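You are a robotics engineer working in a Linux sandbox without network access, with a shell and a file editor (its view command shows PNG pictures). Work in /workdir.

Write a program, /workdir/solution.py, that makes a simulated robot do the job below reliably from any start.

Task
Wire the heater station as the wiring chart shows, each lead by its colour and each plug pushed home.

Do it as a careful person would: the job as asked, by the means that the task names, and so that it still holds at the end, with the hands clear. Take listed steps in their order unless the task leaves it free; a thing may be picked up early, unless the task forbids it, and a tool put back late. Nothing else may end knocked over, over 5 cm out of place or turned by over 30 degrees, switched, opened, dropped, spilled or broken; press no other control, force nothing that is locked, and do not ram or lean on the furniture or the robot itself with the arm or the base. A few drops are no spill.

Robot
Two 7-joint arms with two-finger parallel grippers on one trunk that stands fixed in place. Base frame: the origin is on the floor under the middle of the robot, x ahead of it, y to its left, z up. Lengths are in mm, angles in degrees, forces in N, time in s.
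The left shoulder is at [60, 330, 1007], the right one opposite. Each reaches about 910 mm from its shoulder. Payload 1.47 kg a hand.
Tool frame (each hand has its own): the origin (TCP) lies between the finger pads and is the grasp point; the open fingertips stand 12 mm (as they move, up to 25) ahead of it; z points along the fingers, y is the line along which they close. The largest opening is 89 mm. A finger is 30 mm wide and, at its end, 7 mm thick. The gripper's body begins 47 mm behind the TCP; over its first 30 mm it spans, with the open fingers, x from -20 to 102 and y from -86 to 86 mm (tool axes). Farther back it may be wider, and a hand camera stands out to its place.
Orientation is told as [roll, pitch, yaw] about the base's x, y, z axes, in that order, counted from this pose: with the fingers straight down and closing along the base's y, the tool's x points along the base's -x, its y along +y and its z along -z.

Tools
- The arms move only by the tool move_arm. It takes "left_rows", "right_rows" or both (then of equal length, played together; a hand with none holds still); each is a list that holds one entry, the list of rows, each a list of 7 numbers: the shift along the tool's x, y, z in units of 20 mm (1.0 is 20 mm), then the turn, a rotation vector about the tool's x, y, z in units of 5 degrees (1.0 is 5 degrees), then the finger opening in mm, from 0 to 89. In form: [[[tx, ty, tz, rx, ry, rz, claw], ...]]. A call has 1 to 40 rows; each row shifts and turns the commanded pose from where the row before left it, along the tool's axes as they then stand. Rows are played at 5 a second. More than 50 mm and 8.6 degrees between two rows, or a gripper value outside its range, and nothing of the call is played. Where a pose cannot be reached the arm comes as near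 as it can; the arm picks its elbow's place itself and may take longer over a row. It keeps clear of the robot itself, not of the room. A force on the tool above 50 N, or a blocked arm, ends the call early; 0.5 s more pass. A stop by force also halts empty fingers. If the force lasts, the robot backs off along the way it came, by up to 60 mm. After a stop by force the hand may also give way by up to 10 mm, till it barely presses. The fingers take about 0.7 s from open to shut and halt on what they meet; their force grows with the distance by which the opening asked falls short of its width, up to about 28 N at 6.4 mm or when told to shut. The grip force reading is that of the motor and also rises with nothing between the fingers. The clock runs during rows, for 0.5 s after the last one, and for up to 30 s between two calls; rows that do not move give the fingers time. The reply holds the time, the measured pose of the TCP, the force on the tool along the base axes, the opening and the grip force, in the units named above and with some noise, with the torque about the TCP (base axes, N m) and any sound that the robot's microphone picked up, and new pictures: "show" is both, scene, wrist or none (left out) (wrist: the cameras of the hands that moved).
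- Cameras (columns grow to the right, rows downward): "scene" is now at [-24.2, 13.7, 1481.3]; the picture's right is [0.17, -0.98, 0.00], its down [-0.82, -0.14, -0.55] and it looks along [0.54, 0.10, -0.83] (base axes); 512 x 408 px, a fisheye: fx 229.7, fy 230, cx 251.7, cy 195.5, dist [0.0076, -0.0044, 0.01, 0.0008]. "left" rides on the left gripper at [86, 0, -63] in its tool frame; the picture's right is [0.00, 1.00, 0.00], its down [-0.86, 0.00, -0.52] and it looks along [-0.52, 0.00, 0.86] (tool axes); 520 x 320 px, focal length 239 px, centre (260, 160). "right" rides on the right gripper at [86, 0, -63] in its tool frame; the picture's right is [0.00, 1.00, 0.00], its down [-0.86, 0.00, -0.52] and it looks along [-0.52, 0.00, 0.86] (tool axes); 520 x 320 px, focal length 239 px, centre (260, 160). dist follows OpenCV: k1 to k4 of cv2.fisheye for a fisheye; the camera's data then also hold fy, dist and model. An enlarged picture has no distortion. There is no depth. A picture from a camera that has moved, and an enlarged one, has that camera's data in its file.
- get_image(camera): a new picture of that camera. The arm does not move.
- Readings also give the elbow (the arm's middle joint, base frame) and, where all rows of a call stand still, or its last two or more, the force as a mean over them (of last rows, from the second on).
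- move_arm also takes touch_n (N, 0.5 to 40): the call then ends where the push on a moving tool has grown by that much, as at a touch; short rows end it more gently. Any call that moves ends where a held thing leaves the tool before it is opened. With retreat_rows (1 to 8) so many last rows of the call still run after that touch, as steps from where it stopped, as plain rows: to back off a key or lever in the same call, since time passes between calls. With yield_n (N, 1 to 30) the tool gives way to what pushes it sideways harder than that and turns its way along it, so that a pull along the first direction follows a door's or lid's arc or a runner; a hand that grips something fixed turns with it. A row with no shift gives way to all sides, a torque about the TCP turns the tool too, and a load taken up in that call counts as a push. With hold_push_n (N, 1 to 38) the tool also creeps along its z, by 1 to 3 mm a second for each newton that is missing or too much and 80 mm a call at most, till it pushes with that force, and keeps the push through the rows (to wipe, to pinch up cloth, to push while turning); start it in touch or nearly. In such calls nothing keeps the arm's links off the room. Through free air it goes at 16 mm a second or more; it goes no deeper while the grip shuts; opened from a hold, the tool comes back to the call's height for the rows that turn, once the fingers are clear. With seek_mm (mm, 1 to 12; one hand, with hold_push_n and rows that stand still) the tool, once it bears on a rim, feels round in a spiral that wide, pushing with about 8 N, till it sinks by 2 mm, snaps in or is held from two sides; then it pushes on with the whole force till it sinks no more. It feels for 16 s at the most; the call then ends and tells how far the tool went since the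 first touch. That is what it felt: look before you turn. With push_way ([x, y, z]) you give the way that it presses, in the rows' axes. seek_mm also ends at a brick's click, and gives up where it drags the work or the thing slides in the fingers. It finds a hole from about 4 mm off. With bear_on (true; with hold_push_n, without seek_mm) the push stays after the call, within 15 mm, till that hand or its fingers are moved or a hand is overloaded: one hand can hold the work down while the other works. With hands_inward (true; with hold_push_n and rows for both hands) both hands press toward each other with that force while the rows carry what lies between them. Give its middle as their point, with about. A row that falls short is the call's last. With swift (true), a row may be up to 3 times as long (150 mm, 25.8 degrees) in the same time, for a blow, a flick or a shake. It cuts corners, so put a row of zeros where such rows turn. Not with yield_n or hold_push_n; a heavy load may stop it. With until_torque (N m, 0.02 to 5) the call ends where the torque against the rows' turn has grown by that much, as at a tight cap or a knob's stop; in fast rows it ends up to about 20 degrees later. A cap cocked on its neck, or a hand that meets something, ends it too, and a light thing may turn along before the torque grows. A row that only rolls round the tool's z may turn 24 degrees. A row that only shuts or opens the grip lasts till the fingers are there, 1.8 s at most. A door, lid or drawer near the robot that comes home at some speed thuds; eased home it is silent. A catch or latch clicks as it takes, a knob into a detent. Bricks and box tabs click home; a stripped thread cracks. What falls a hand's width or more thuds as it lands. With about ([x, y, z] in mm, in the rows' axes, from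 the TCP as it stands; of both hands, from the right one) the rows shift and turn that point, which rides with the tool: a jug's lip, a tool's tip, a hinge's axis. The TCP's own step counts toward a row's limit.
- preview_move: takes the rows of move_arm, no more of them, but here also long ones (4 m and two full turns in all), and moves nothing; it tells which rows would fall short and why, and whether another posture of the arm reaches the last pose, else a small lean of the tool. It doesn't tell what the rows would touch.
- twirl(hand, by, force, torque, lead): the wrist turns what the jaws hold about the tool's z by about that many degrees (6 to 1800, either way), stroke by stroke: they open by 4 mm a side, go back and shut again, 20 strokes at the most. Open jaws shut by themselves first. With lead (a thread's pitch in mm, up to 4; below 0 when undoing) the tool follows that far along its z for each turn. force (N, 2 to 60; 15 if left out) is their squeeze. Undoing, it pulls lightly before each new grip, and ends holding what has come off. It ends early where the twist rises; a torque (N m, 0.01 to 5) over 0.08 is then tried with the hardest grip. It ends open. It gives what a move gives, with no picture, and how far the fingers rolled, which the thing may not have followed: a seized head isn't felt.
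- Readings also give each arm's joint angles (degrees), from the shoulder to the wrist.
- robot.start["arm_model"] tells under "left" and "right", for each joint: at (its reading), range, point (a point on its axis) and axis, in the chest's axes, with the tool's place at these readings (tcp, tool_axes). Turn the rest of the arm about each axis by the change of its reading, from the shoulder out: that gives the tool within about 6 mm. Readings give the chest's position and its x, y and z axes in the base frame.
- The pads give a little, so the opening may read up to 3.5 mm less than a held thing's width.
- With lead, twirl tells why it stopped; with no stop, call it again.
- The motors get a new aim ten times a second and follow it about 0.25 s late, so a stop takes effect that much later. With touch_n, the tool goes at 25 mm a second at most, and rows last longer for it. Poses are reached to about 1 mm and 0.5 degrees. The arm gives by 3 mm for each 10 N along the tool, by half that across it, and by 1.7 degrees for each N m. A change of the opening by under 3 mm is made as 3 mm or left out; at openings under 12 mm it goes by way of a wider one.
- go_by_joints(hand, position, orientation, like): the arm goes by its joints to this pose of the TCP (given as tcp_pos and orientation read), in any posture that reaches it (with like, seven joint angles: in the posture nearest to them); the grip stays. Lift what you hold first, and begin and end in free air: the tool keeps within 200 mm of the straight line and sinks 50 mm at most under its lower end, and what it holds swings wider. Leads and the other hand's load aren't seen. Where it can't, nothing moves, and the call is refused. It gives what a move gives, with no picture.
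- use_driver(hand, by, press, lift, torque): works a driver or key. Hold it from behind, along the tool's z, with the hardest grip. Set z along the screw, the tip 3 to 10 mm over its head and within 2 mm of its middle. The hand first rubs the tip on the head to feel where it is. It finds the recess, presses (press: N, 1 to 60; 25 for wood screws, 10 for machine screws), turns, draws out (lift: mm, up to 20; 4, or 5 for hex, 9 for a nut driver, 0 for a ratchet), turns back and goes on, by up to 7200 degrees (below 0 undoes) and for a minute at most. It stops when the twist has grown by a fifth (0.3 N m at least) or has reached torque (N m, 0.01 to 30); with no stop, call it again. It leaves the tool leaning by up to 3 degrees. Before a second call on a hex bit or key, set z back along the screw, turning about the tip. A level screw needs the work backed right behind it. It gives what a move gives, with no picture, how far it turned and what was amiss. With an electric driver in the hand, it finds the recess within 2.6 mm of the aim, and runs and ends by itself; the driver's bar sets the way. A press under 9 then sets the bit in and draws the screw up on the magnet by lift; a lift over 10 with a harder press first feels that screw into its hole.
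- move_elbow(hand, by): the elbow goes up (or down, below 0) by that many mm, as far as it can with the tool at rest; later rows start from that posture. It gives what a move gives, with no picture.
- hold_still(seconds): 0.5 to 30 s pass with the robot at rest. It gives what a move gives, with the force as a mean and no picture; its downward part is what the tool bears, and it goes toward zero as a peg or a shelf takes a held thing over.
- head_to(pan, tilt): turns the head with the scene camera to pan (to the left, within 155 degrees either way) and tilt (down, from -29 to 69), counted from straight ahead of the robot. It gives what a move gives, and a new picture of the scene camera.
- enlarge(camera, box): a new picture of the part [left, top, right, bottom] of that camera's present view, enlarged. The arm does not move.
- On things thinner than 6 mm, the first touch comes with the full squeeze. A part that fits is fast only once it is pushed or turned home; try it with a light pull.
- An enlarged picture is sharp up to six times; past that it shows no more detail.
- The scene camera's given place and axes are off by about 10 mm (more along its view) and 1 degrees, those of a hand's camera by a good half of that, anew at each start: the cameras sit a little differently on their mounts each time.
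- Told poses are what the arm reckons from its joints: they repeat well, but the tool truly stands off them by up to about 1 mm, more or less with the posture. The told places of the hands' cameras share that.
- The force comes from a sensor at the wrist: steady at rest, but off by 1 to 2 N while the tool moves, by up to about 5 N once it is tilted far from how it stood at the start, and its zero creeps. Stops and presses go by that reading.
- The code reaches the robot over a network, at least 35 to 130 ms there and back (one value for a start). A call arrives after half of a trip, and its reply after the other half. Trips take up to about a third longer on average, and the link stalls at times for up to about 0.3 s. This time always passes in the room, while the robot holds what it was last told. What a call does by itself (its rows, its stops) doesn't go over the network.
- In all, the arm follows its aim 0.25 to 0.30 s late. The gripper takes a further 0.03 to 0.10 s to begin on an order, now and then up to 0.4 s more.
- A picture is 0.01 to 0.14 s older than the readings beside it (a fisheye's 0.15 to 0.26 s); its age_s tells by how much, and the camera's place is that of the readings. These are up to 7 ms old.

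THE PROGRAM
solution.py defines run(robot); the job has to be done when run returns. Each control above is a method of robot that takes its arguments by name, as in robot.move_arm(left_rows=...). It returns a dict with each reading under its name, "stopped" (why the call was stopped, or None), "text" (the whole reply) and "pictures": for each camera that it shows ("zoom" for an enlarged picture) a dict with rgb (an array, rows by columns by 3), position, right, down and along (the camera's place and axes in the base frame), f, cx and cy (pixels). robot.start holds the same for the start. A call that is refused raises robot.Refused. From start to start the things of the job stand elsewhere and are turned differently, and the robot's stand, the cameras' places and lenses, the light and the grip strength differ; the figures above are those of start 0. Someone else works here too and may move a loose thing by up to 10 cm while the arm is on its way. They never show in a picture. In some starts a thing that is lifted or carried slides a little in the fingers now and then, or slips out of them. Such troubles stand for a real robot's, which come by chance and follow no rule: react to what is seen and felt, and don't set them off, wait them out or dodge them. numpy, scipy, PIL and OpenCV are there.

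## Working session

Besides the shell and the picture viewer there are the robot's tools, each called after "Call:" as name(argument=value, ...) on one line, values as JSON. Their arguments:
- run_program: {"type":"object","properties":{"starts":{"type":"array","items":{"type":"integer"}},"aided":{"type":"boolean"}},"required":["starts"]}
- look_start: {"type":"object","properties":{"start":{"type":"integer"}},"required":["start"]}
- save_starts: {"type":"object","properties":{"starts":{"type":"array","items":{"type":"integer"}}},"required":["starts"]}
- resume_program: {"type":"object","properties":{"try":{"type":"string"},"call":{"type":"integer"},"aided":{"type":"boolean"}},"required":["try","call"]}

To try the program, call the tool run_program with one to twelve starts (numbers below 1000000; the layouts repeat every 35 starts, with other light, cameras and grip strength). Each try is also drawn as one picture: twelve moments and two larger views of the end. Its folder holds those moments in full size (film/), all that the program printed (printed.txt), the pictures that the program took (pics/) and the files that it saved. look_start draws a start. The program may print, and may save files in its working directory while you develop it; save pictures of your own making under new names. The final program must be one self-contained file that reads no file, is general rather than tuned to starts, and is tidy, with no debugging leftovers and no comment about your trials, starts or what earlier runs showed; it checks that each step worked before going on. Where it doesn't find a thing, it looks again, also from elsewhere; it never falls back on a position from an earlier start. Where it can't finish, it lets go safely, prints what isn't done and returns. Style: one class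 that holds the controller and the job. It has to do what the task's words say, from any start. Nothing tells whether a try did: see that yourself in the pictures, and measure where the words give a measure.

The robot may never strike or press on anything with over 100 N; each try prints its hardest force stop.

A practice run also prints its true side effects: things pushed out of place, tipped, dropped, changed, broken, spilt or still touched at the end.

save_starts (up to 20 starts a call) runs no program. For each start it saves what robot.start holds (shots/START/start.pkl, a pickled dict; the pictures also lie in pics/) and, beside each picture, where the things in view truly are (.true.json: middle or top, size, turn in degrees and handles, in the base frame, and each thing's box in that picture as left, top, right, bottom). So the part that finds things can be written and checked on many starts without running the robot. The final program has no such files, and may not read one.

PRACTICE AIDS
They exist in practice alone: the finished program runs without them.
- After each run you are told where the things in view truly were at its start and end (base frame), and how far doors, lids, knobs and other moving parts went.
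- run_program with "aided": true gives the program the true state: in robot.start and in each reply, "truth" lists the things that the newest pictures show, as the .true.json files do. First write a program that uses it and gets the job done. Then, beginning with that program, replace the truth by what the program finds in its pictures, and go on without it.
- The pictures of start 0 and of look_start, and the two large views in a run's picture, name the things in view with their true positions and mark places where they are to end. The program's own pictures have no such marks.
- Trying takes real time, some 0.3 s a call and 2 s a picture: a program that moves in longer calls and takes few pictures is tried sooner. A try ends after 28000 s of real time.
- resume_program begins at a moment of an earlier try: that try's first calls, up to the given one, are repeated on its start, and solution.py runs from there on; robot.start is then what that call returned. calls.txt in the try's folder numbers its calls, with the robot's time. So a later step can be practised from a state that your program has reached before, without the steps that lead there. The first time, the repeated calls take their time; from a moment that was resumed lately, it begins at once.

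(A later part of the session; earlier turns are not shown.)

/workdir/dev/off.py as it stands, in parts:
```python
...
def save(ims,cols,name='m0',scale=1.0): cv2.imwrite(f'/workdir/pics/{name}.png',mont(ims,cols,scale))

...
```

View /tmp/pair0.png

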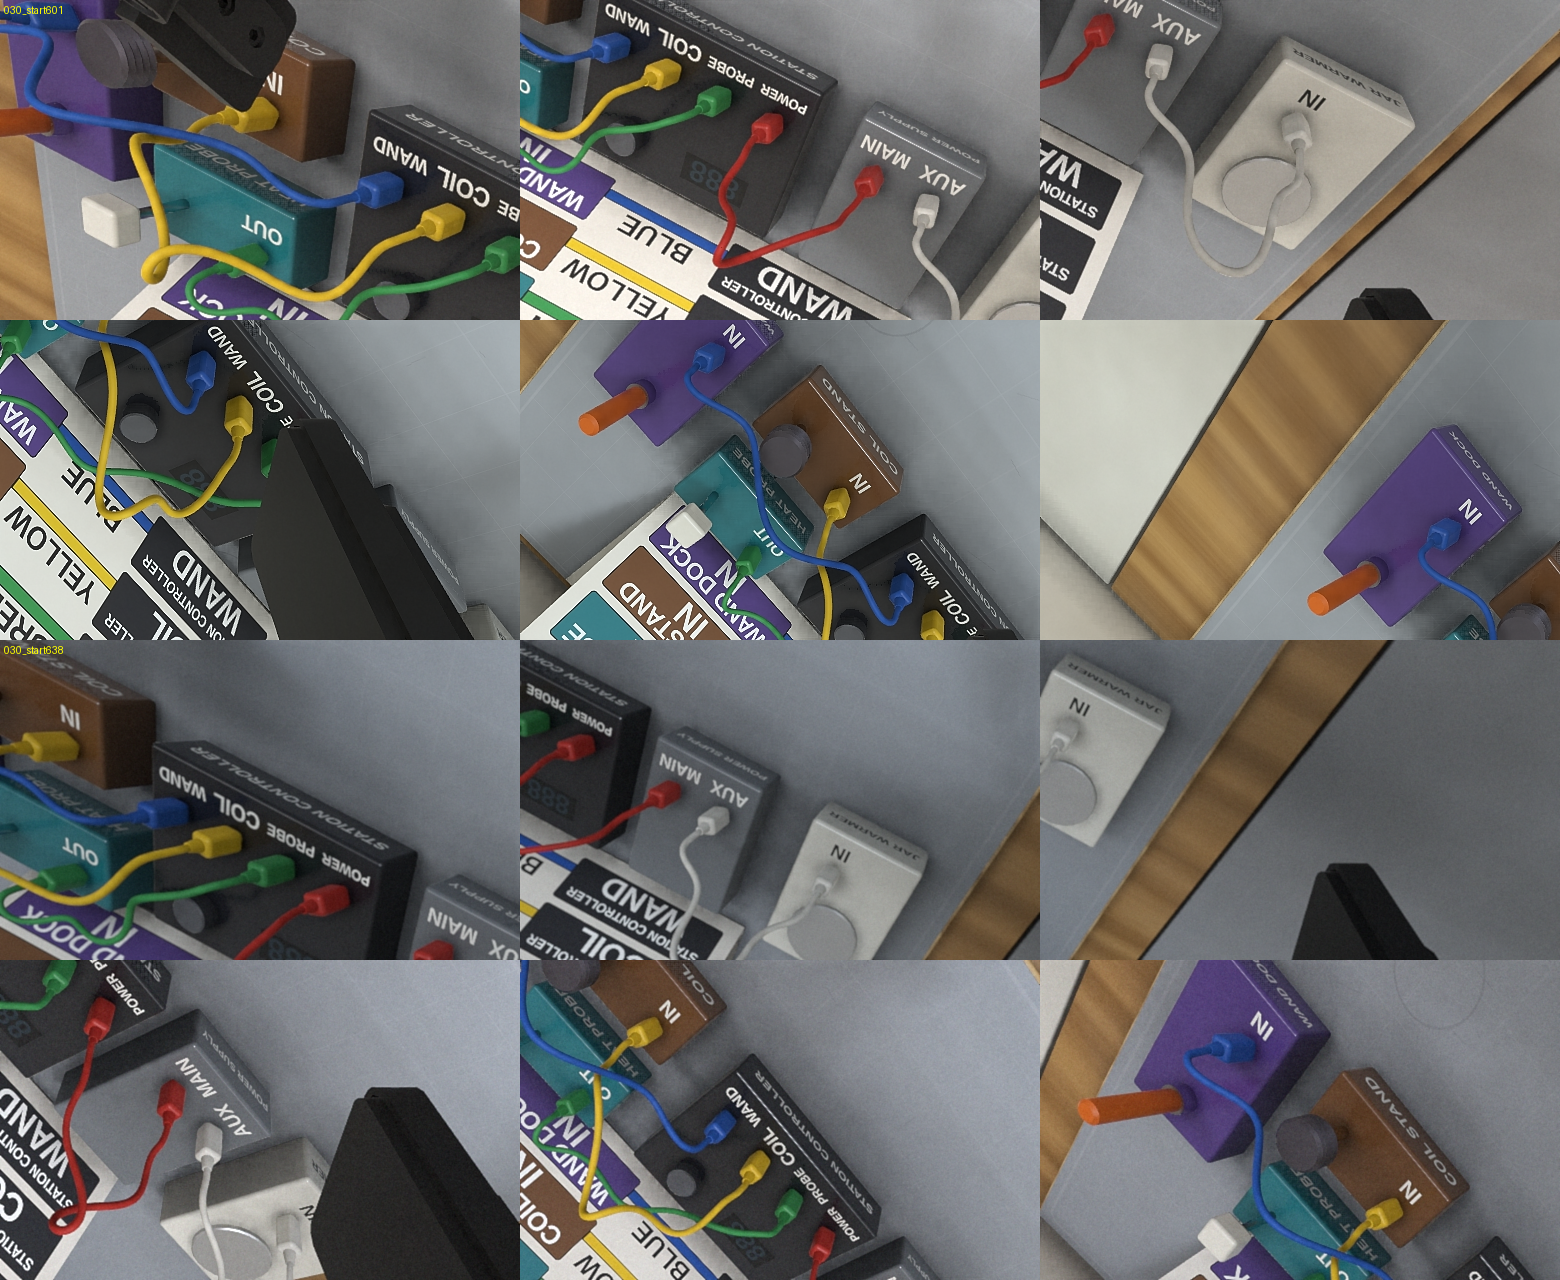

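View /tmp/pair1.png

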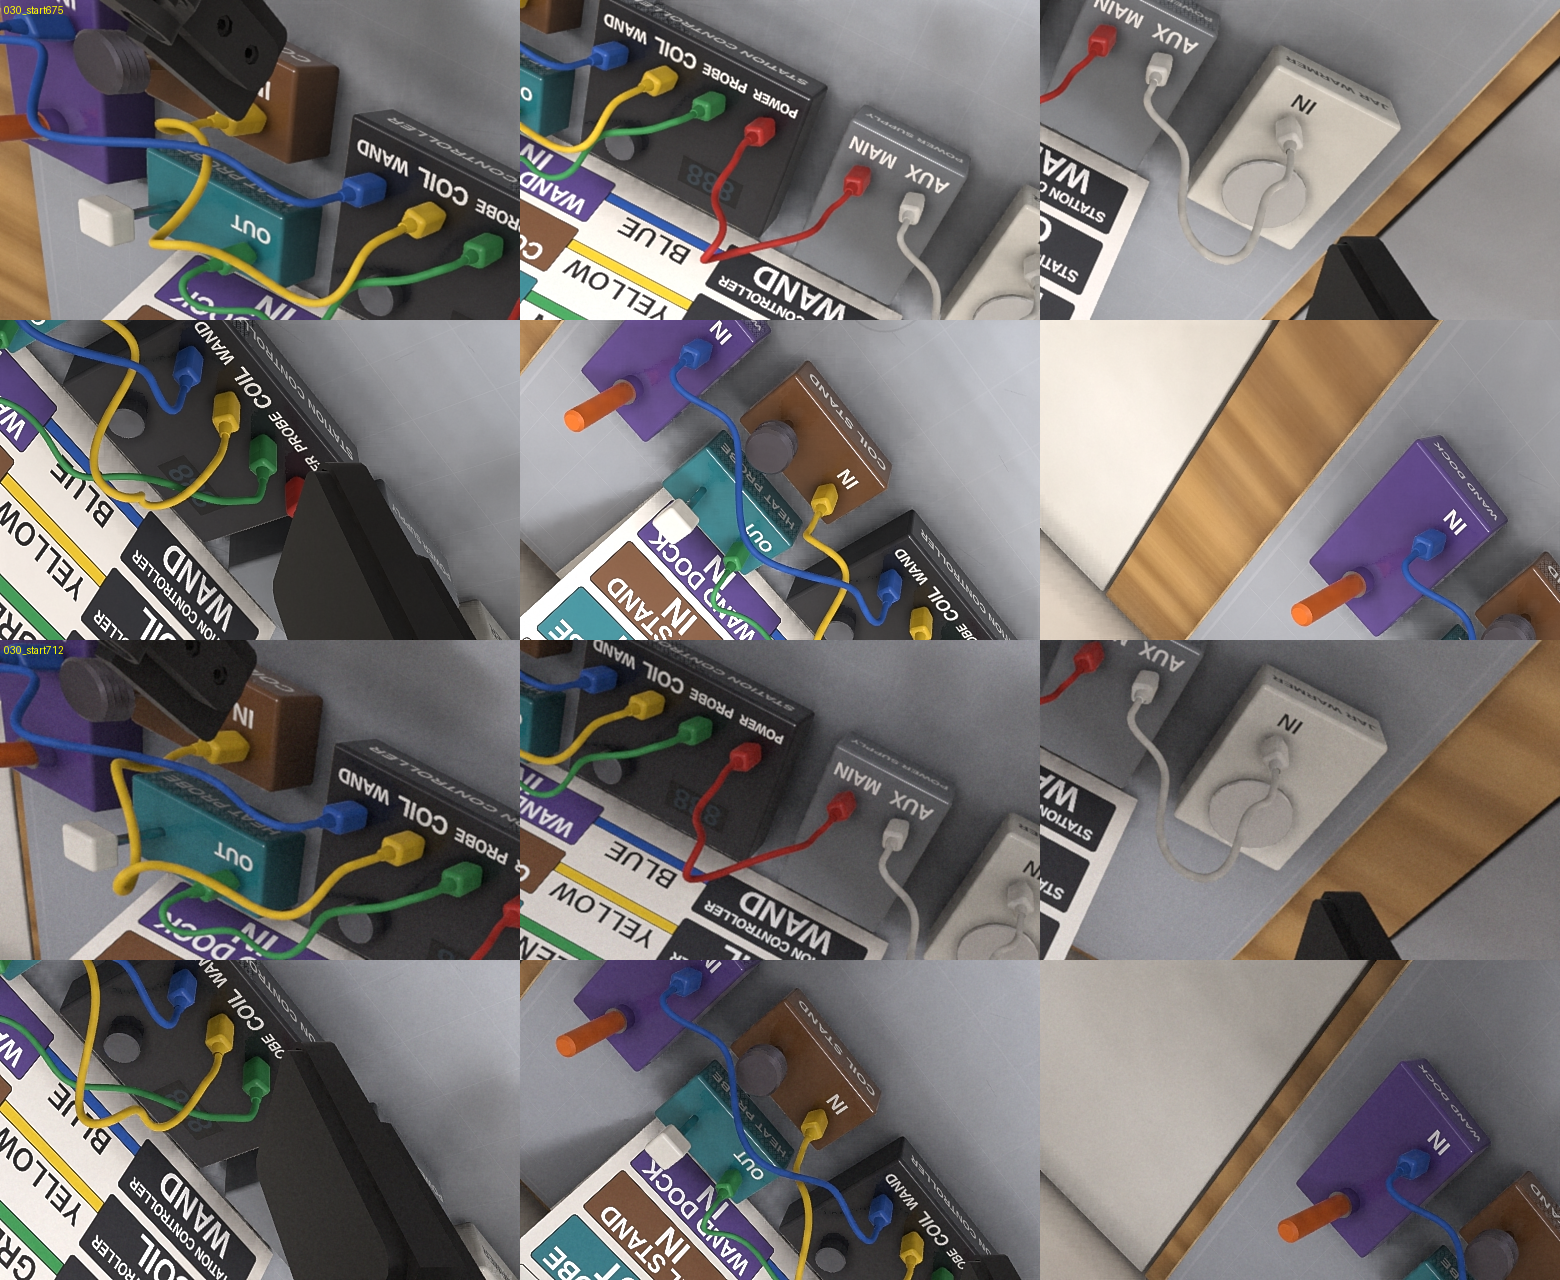

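View /tmp/pair2.png

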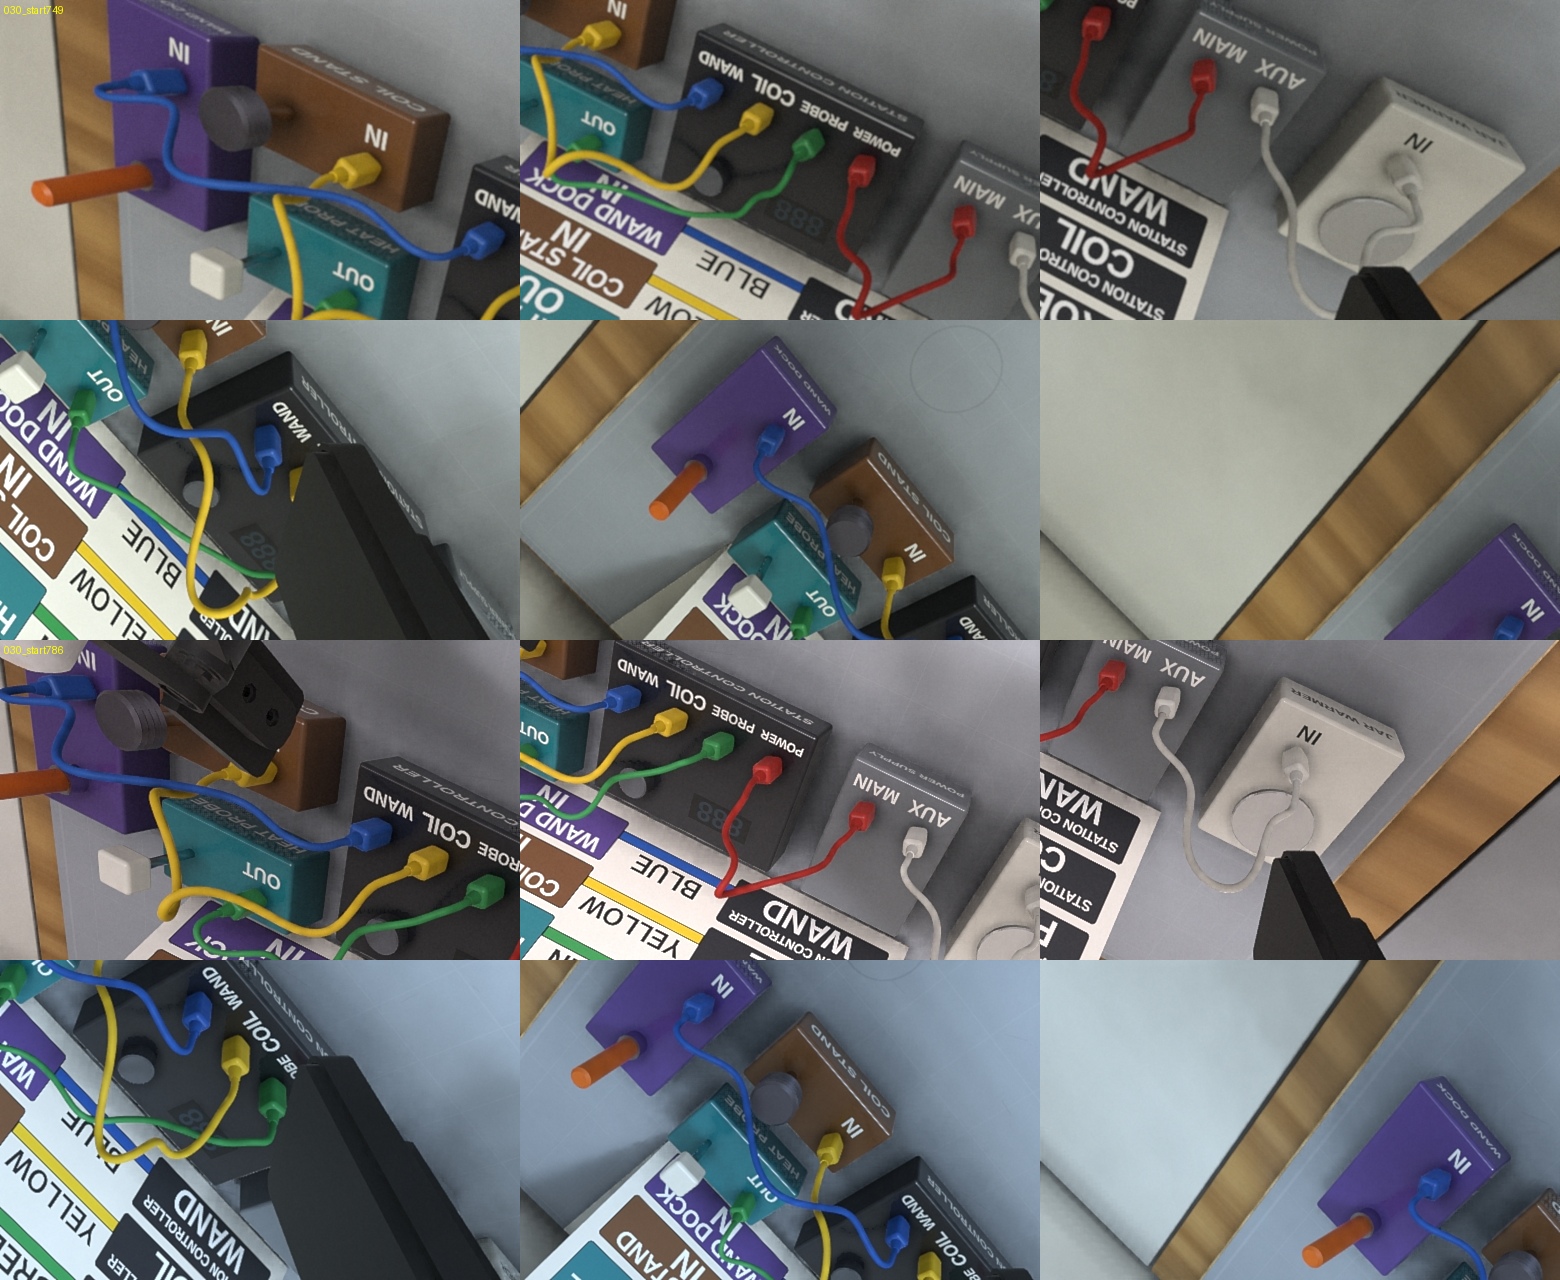

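View /tmp/pair3.png

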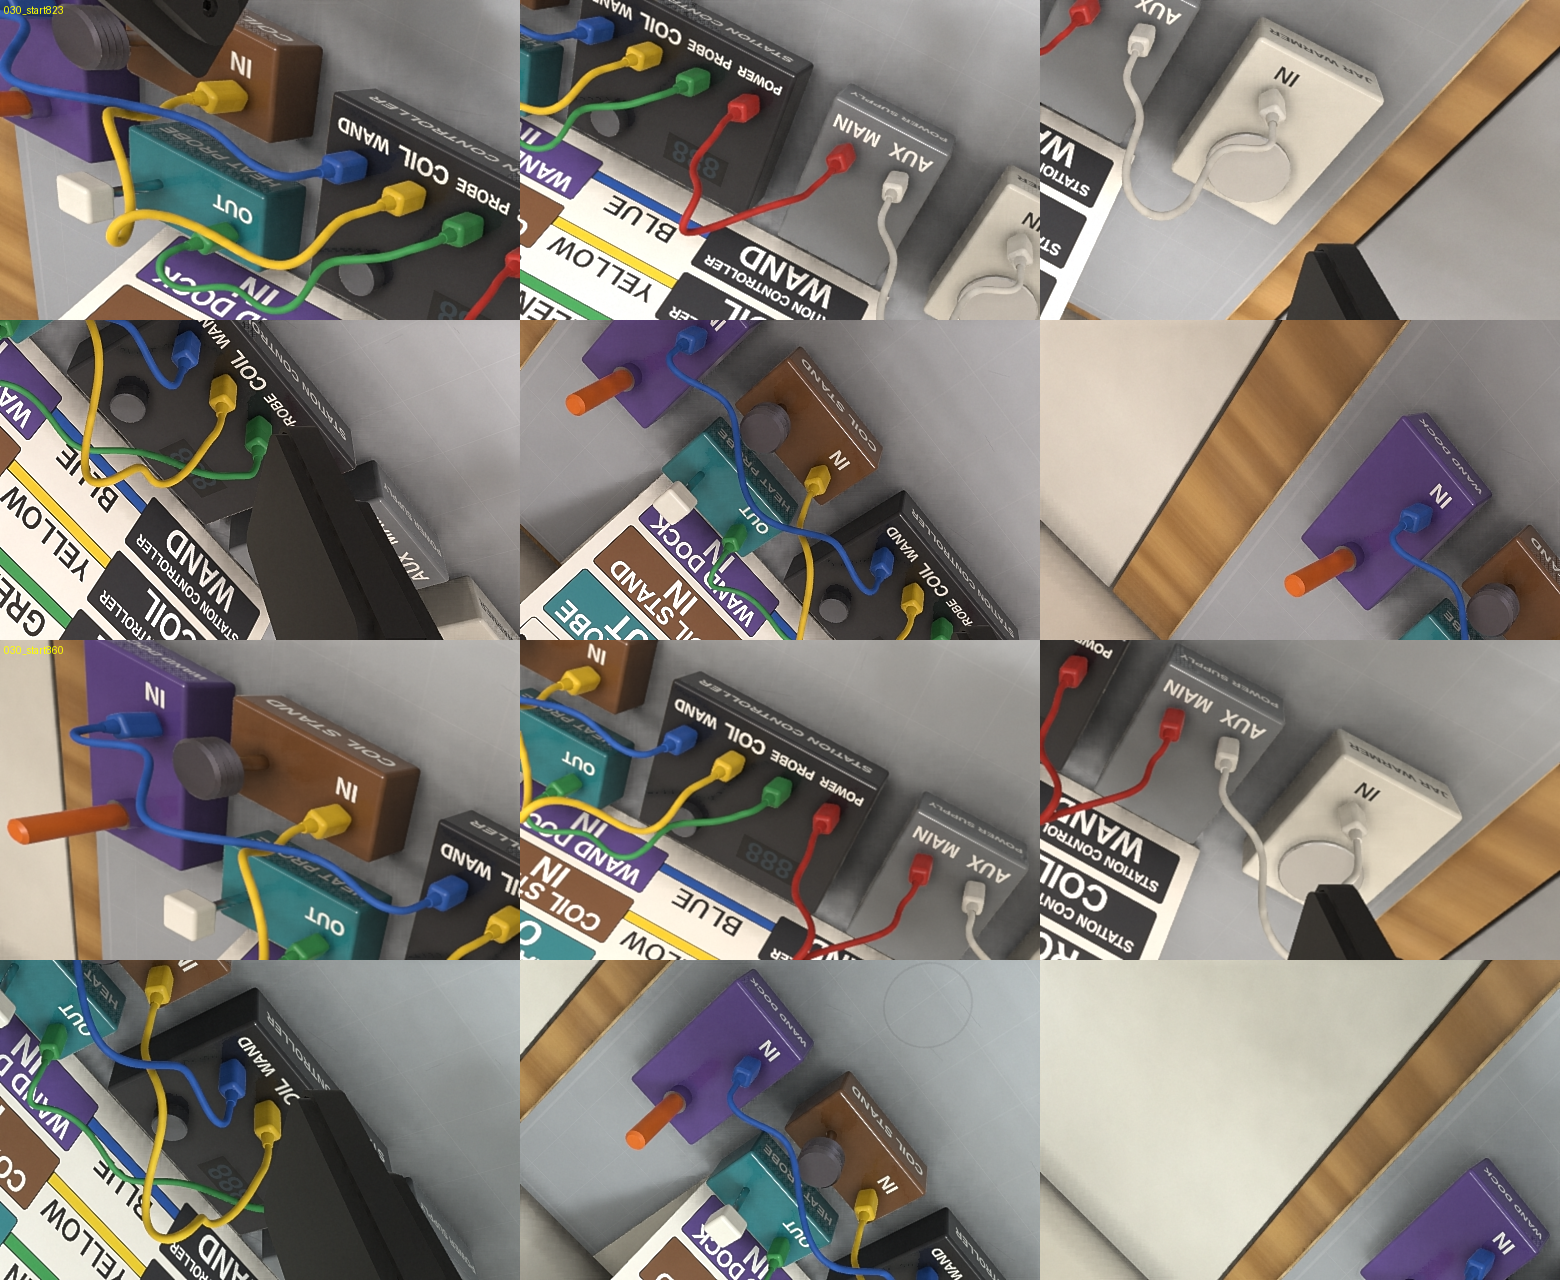

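View /tmp/pair4.png

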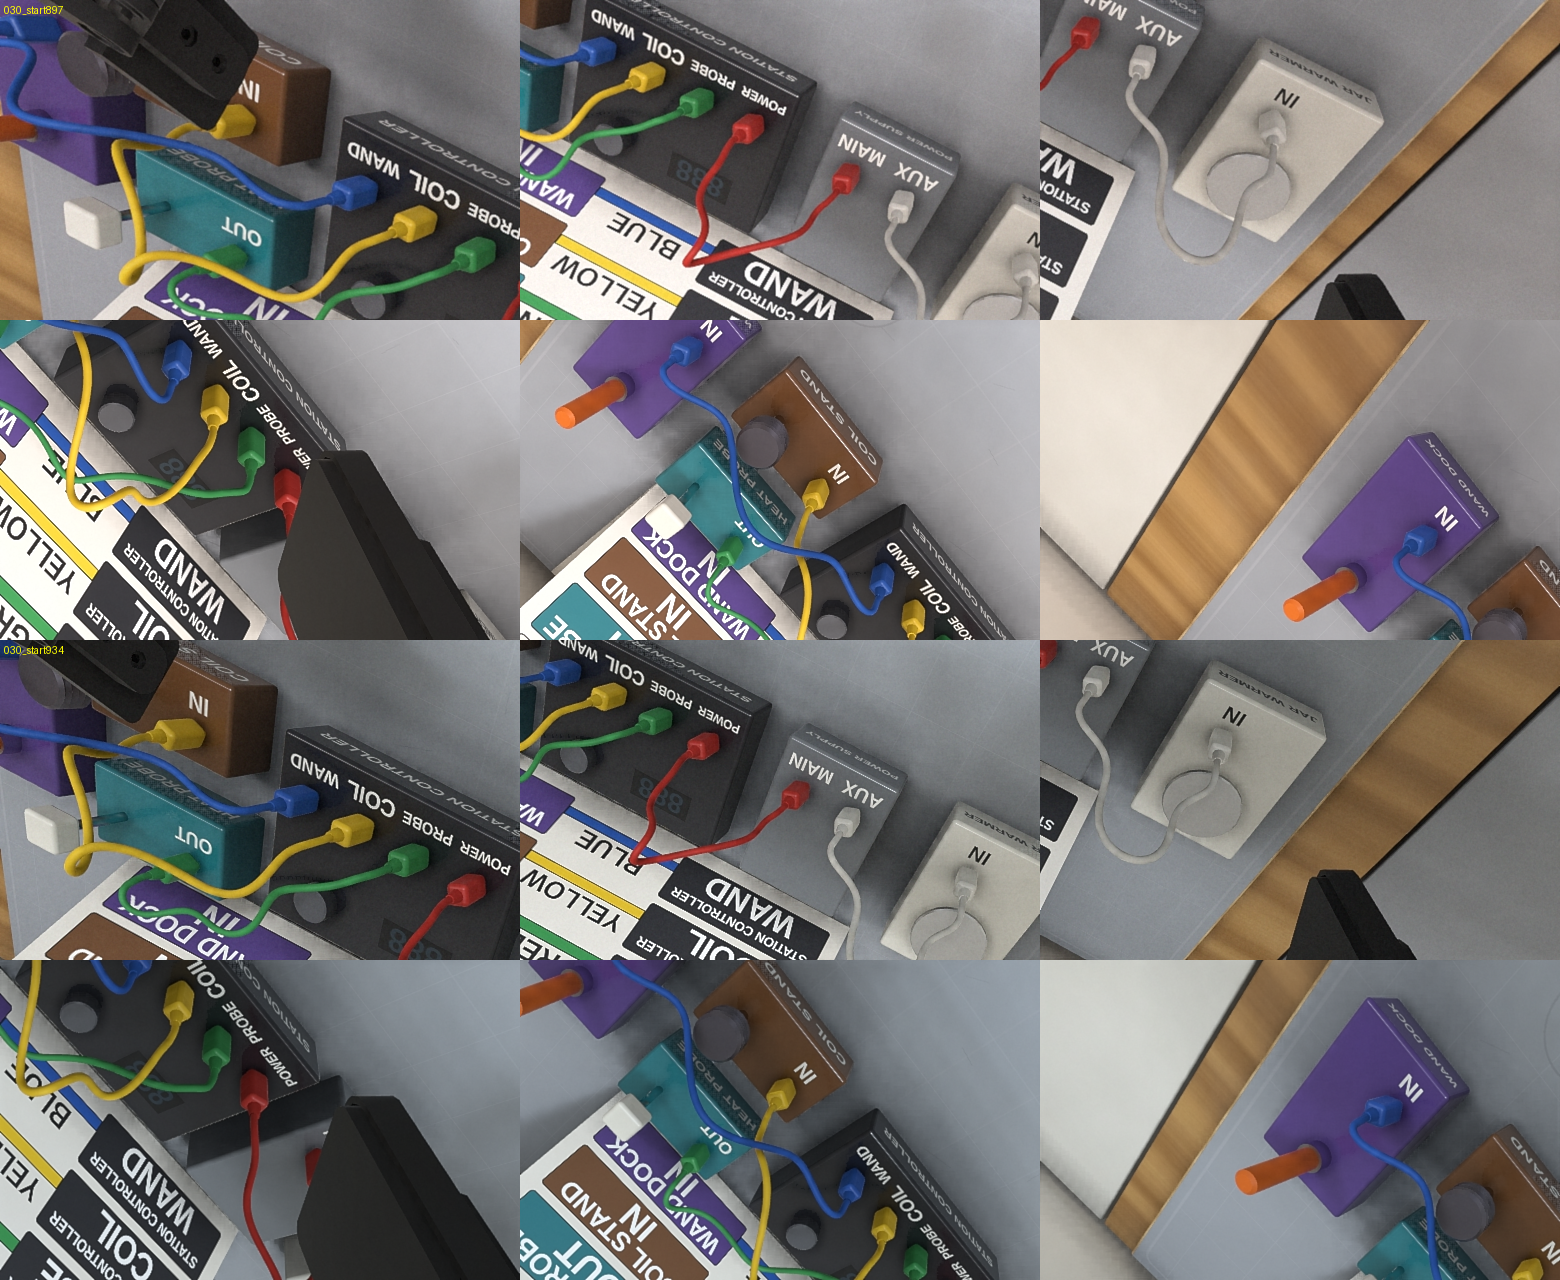

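View /tmp/pair5.png

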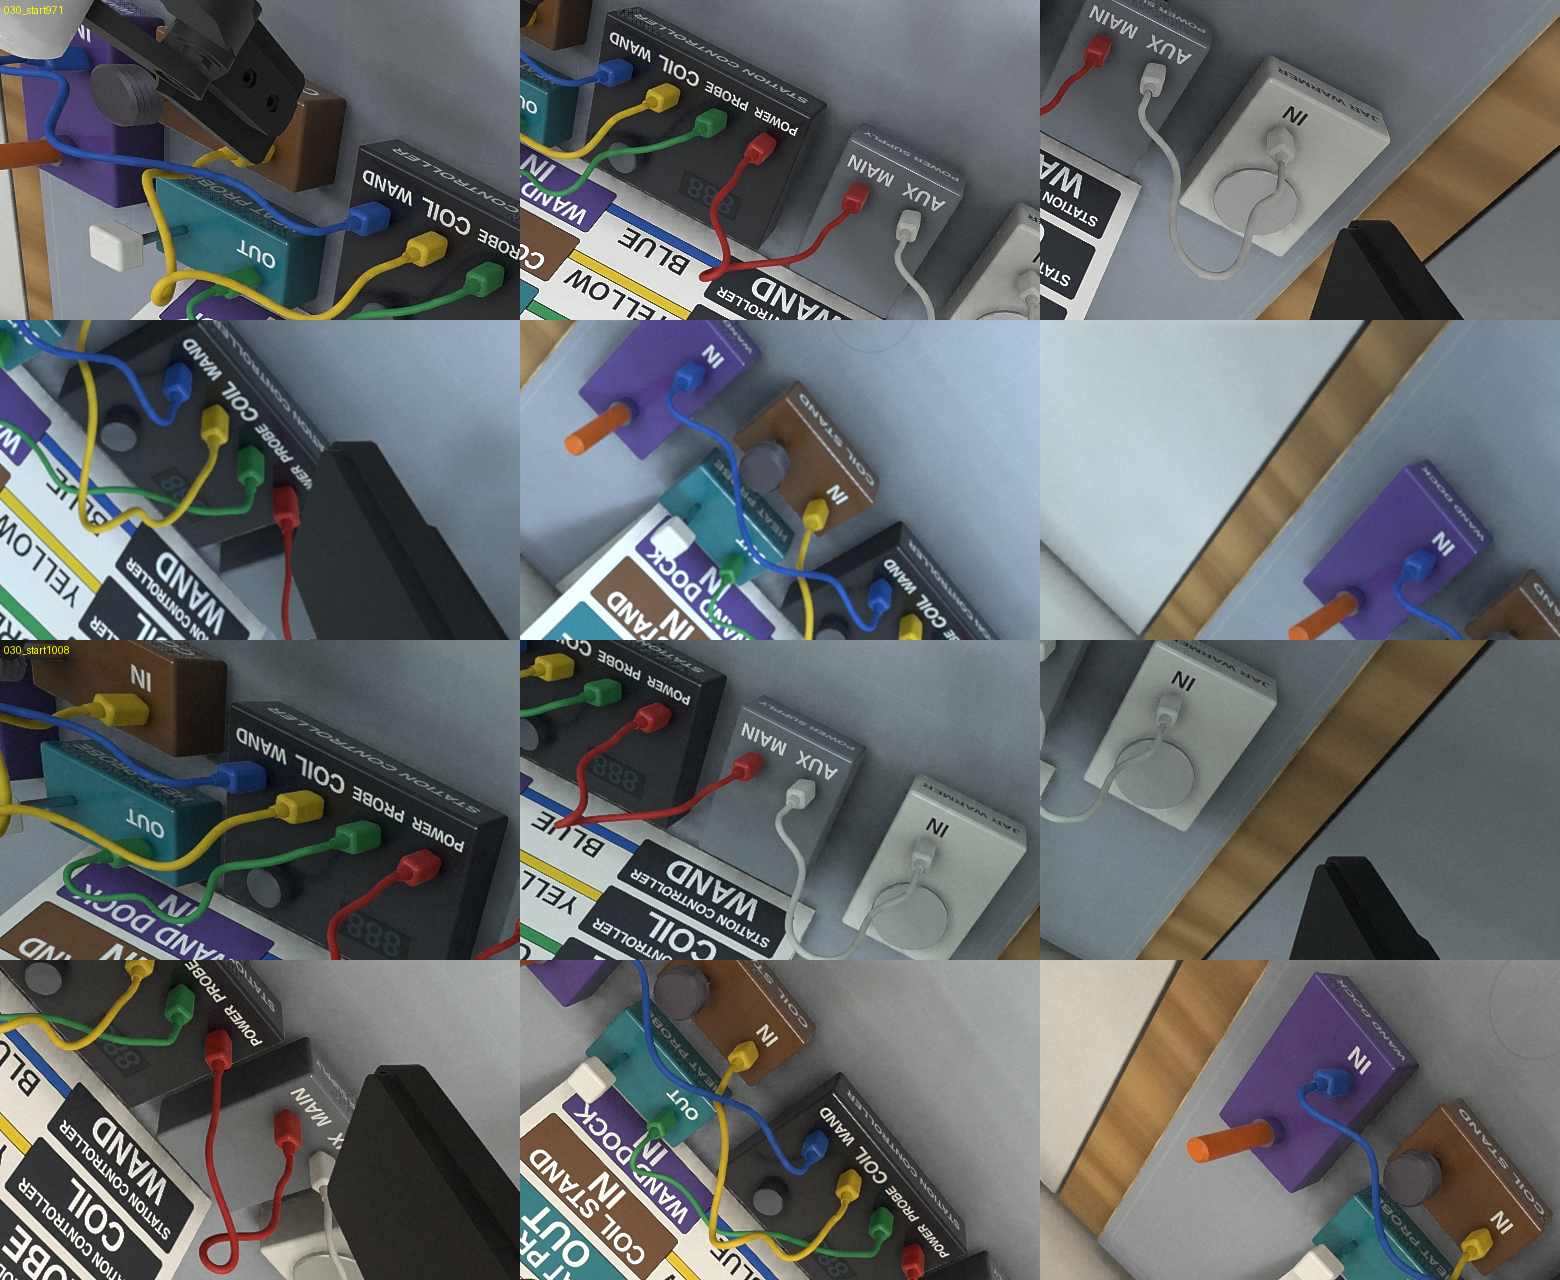

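```bash
cd /workdir && python - <<'E'
import glob,itertools
for d in sorted(glob.glob('runs/030_*')):
    L=[l.split() for l in open(d+'/calls.txt') if l.strip()]
    out=[];i=0
    for k,g in itertools.groupby(L,key=lambda l:l[3]):
        g=list(g)
        if k=='move_arm' and len(g)>9: out.append(f"{len(g)}@{g[0][0]}")
    print(d,out)
E
```

```text
runs/030_start1008 ['20@57', '22@109', '20@162', '21@214', '21@267', '25@321', '19@379', '20@430', '20@481', '20@533']
runs/030_start601 ['19@57', '21@108', '19@163', '35@214', '37@280', '24@349', '20@405', '21@457', '20@510', '21@561']
runs/030_start638 ['19@58', '22@110', '20@164', '20@215', '23@267', '23@324', '20@378', '22@430', '21@484', '21@536']
runs/030_start675 ['38@57', '36@127', '38@195', '37@265', '43@333', '45@408', '40@485', '21@557', '22@610', '23@664']
runs/030_start712 ['19@57', '20@108', '19@160', '20@211', '40@262', '24@334', '20@390', '20@442', '20@493', '21@545']
runs/030_start749 ['19@57', '20@108', '20@159', '20@212', '22@265', '24@318', '20@373', '21@426', '20@478', '22@530']
runs/030_start786 ['20@57', '21@109', '20@163', '18@214', '22@263', '24@317', '20@373', '20@425', '19@477', '21@528']
runs/030_start823 ['20@57', '20@109', '20@160', '19@212', '23@262', '25@317', '20@374', '22@426', '20@481', '21@533']
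runs/030_start860 ['20@57', '22@109', '21@163', '20@215', '23@266', '24@321', '21@376', '22@430', '22@483', '22@537']
runs/030_start897 ['21@57', '21@110', '20@162', '19@213', '23@263', '25@318', '20@375', '22@427', '21@480', '22@533']
runs/030_start934 ['19@57', '20@108', '19@159', '20@210', '22@261', '24@315', '20@371', '21@423', '20@475', '22@527']
runs/030_start971 ['22@57', '21@111', '21@163', '21@215', '24@267', '25@323', '20@380', '21@432', '21@484', '22@536']
```

```bash
cd /workdir && md5sum solution.py runs/030_start601/solution.py && python - <<'E'
from PIL import Image, ImageDraw
import glob,os
S=[601,638,675,712,749,786,823,860,897,934,971,1008]
o=Image.new('RGB',(520*3,320*4))
for k,s in enumerate(S):
    fs=sorted(glob.glob(f'runs/030_start{s}/pics/*_zoom.png'),key=lambda f:int(os.path.basename(f).split('_')[0]))
    first=min(int(os.path.basename(f).split('_')[0]) for f in glob.glob(f'runs/030_start{s}/pics/*.png') if 'zoom' not in f and not os.path.basename(f).startswith('000'))
    f=[f for f in fs if int(os.path.basename(f).split('_')[0])<first][-1]
    im=Image.open(f).resize((520,320)); ImageDraw.Draw(im).text((4,4),str(s),fill=(255,255,0))
    o.paste(im,(520*(k%3),320*(k//3)))
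o.save('/tmp/charts030.png')
E
```

```text
79e777f87afdfb97b39b593699965653  solution.py
79e777f87afdfb97b39b593699965653  runs/030_start601/solution.py
```

View /tmp/charts030.png

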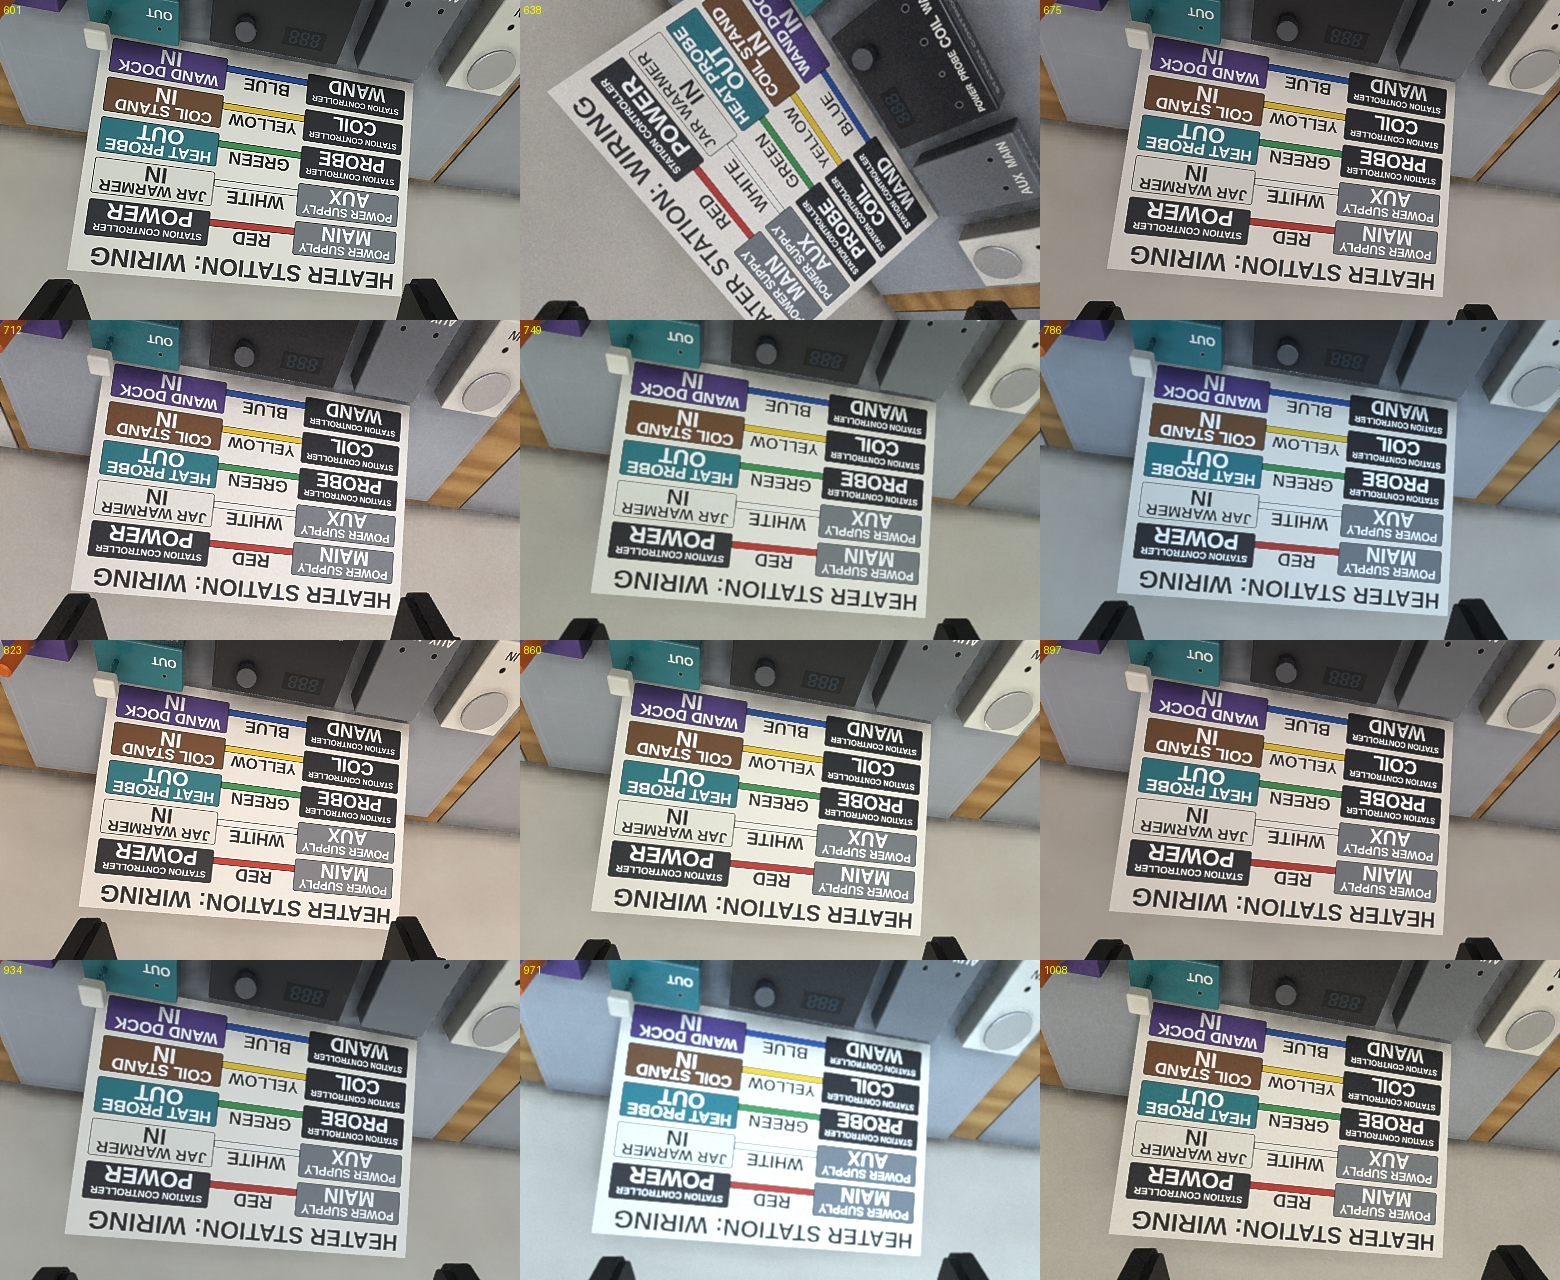

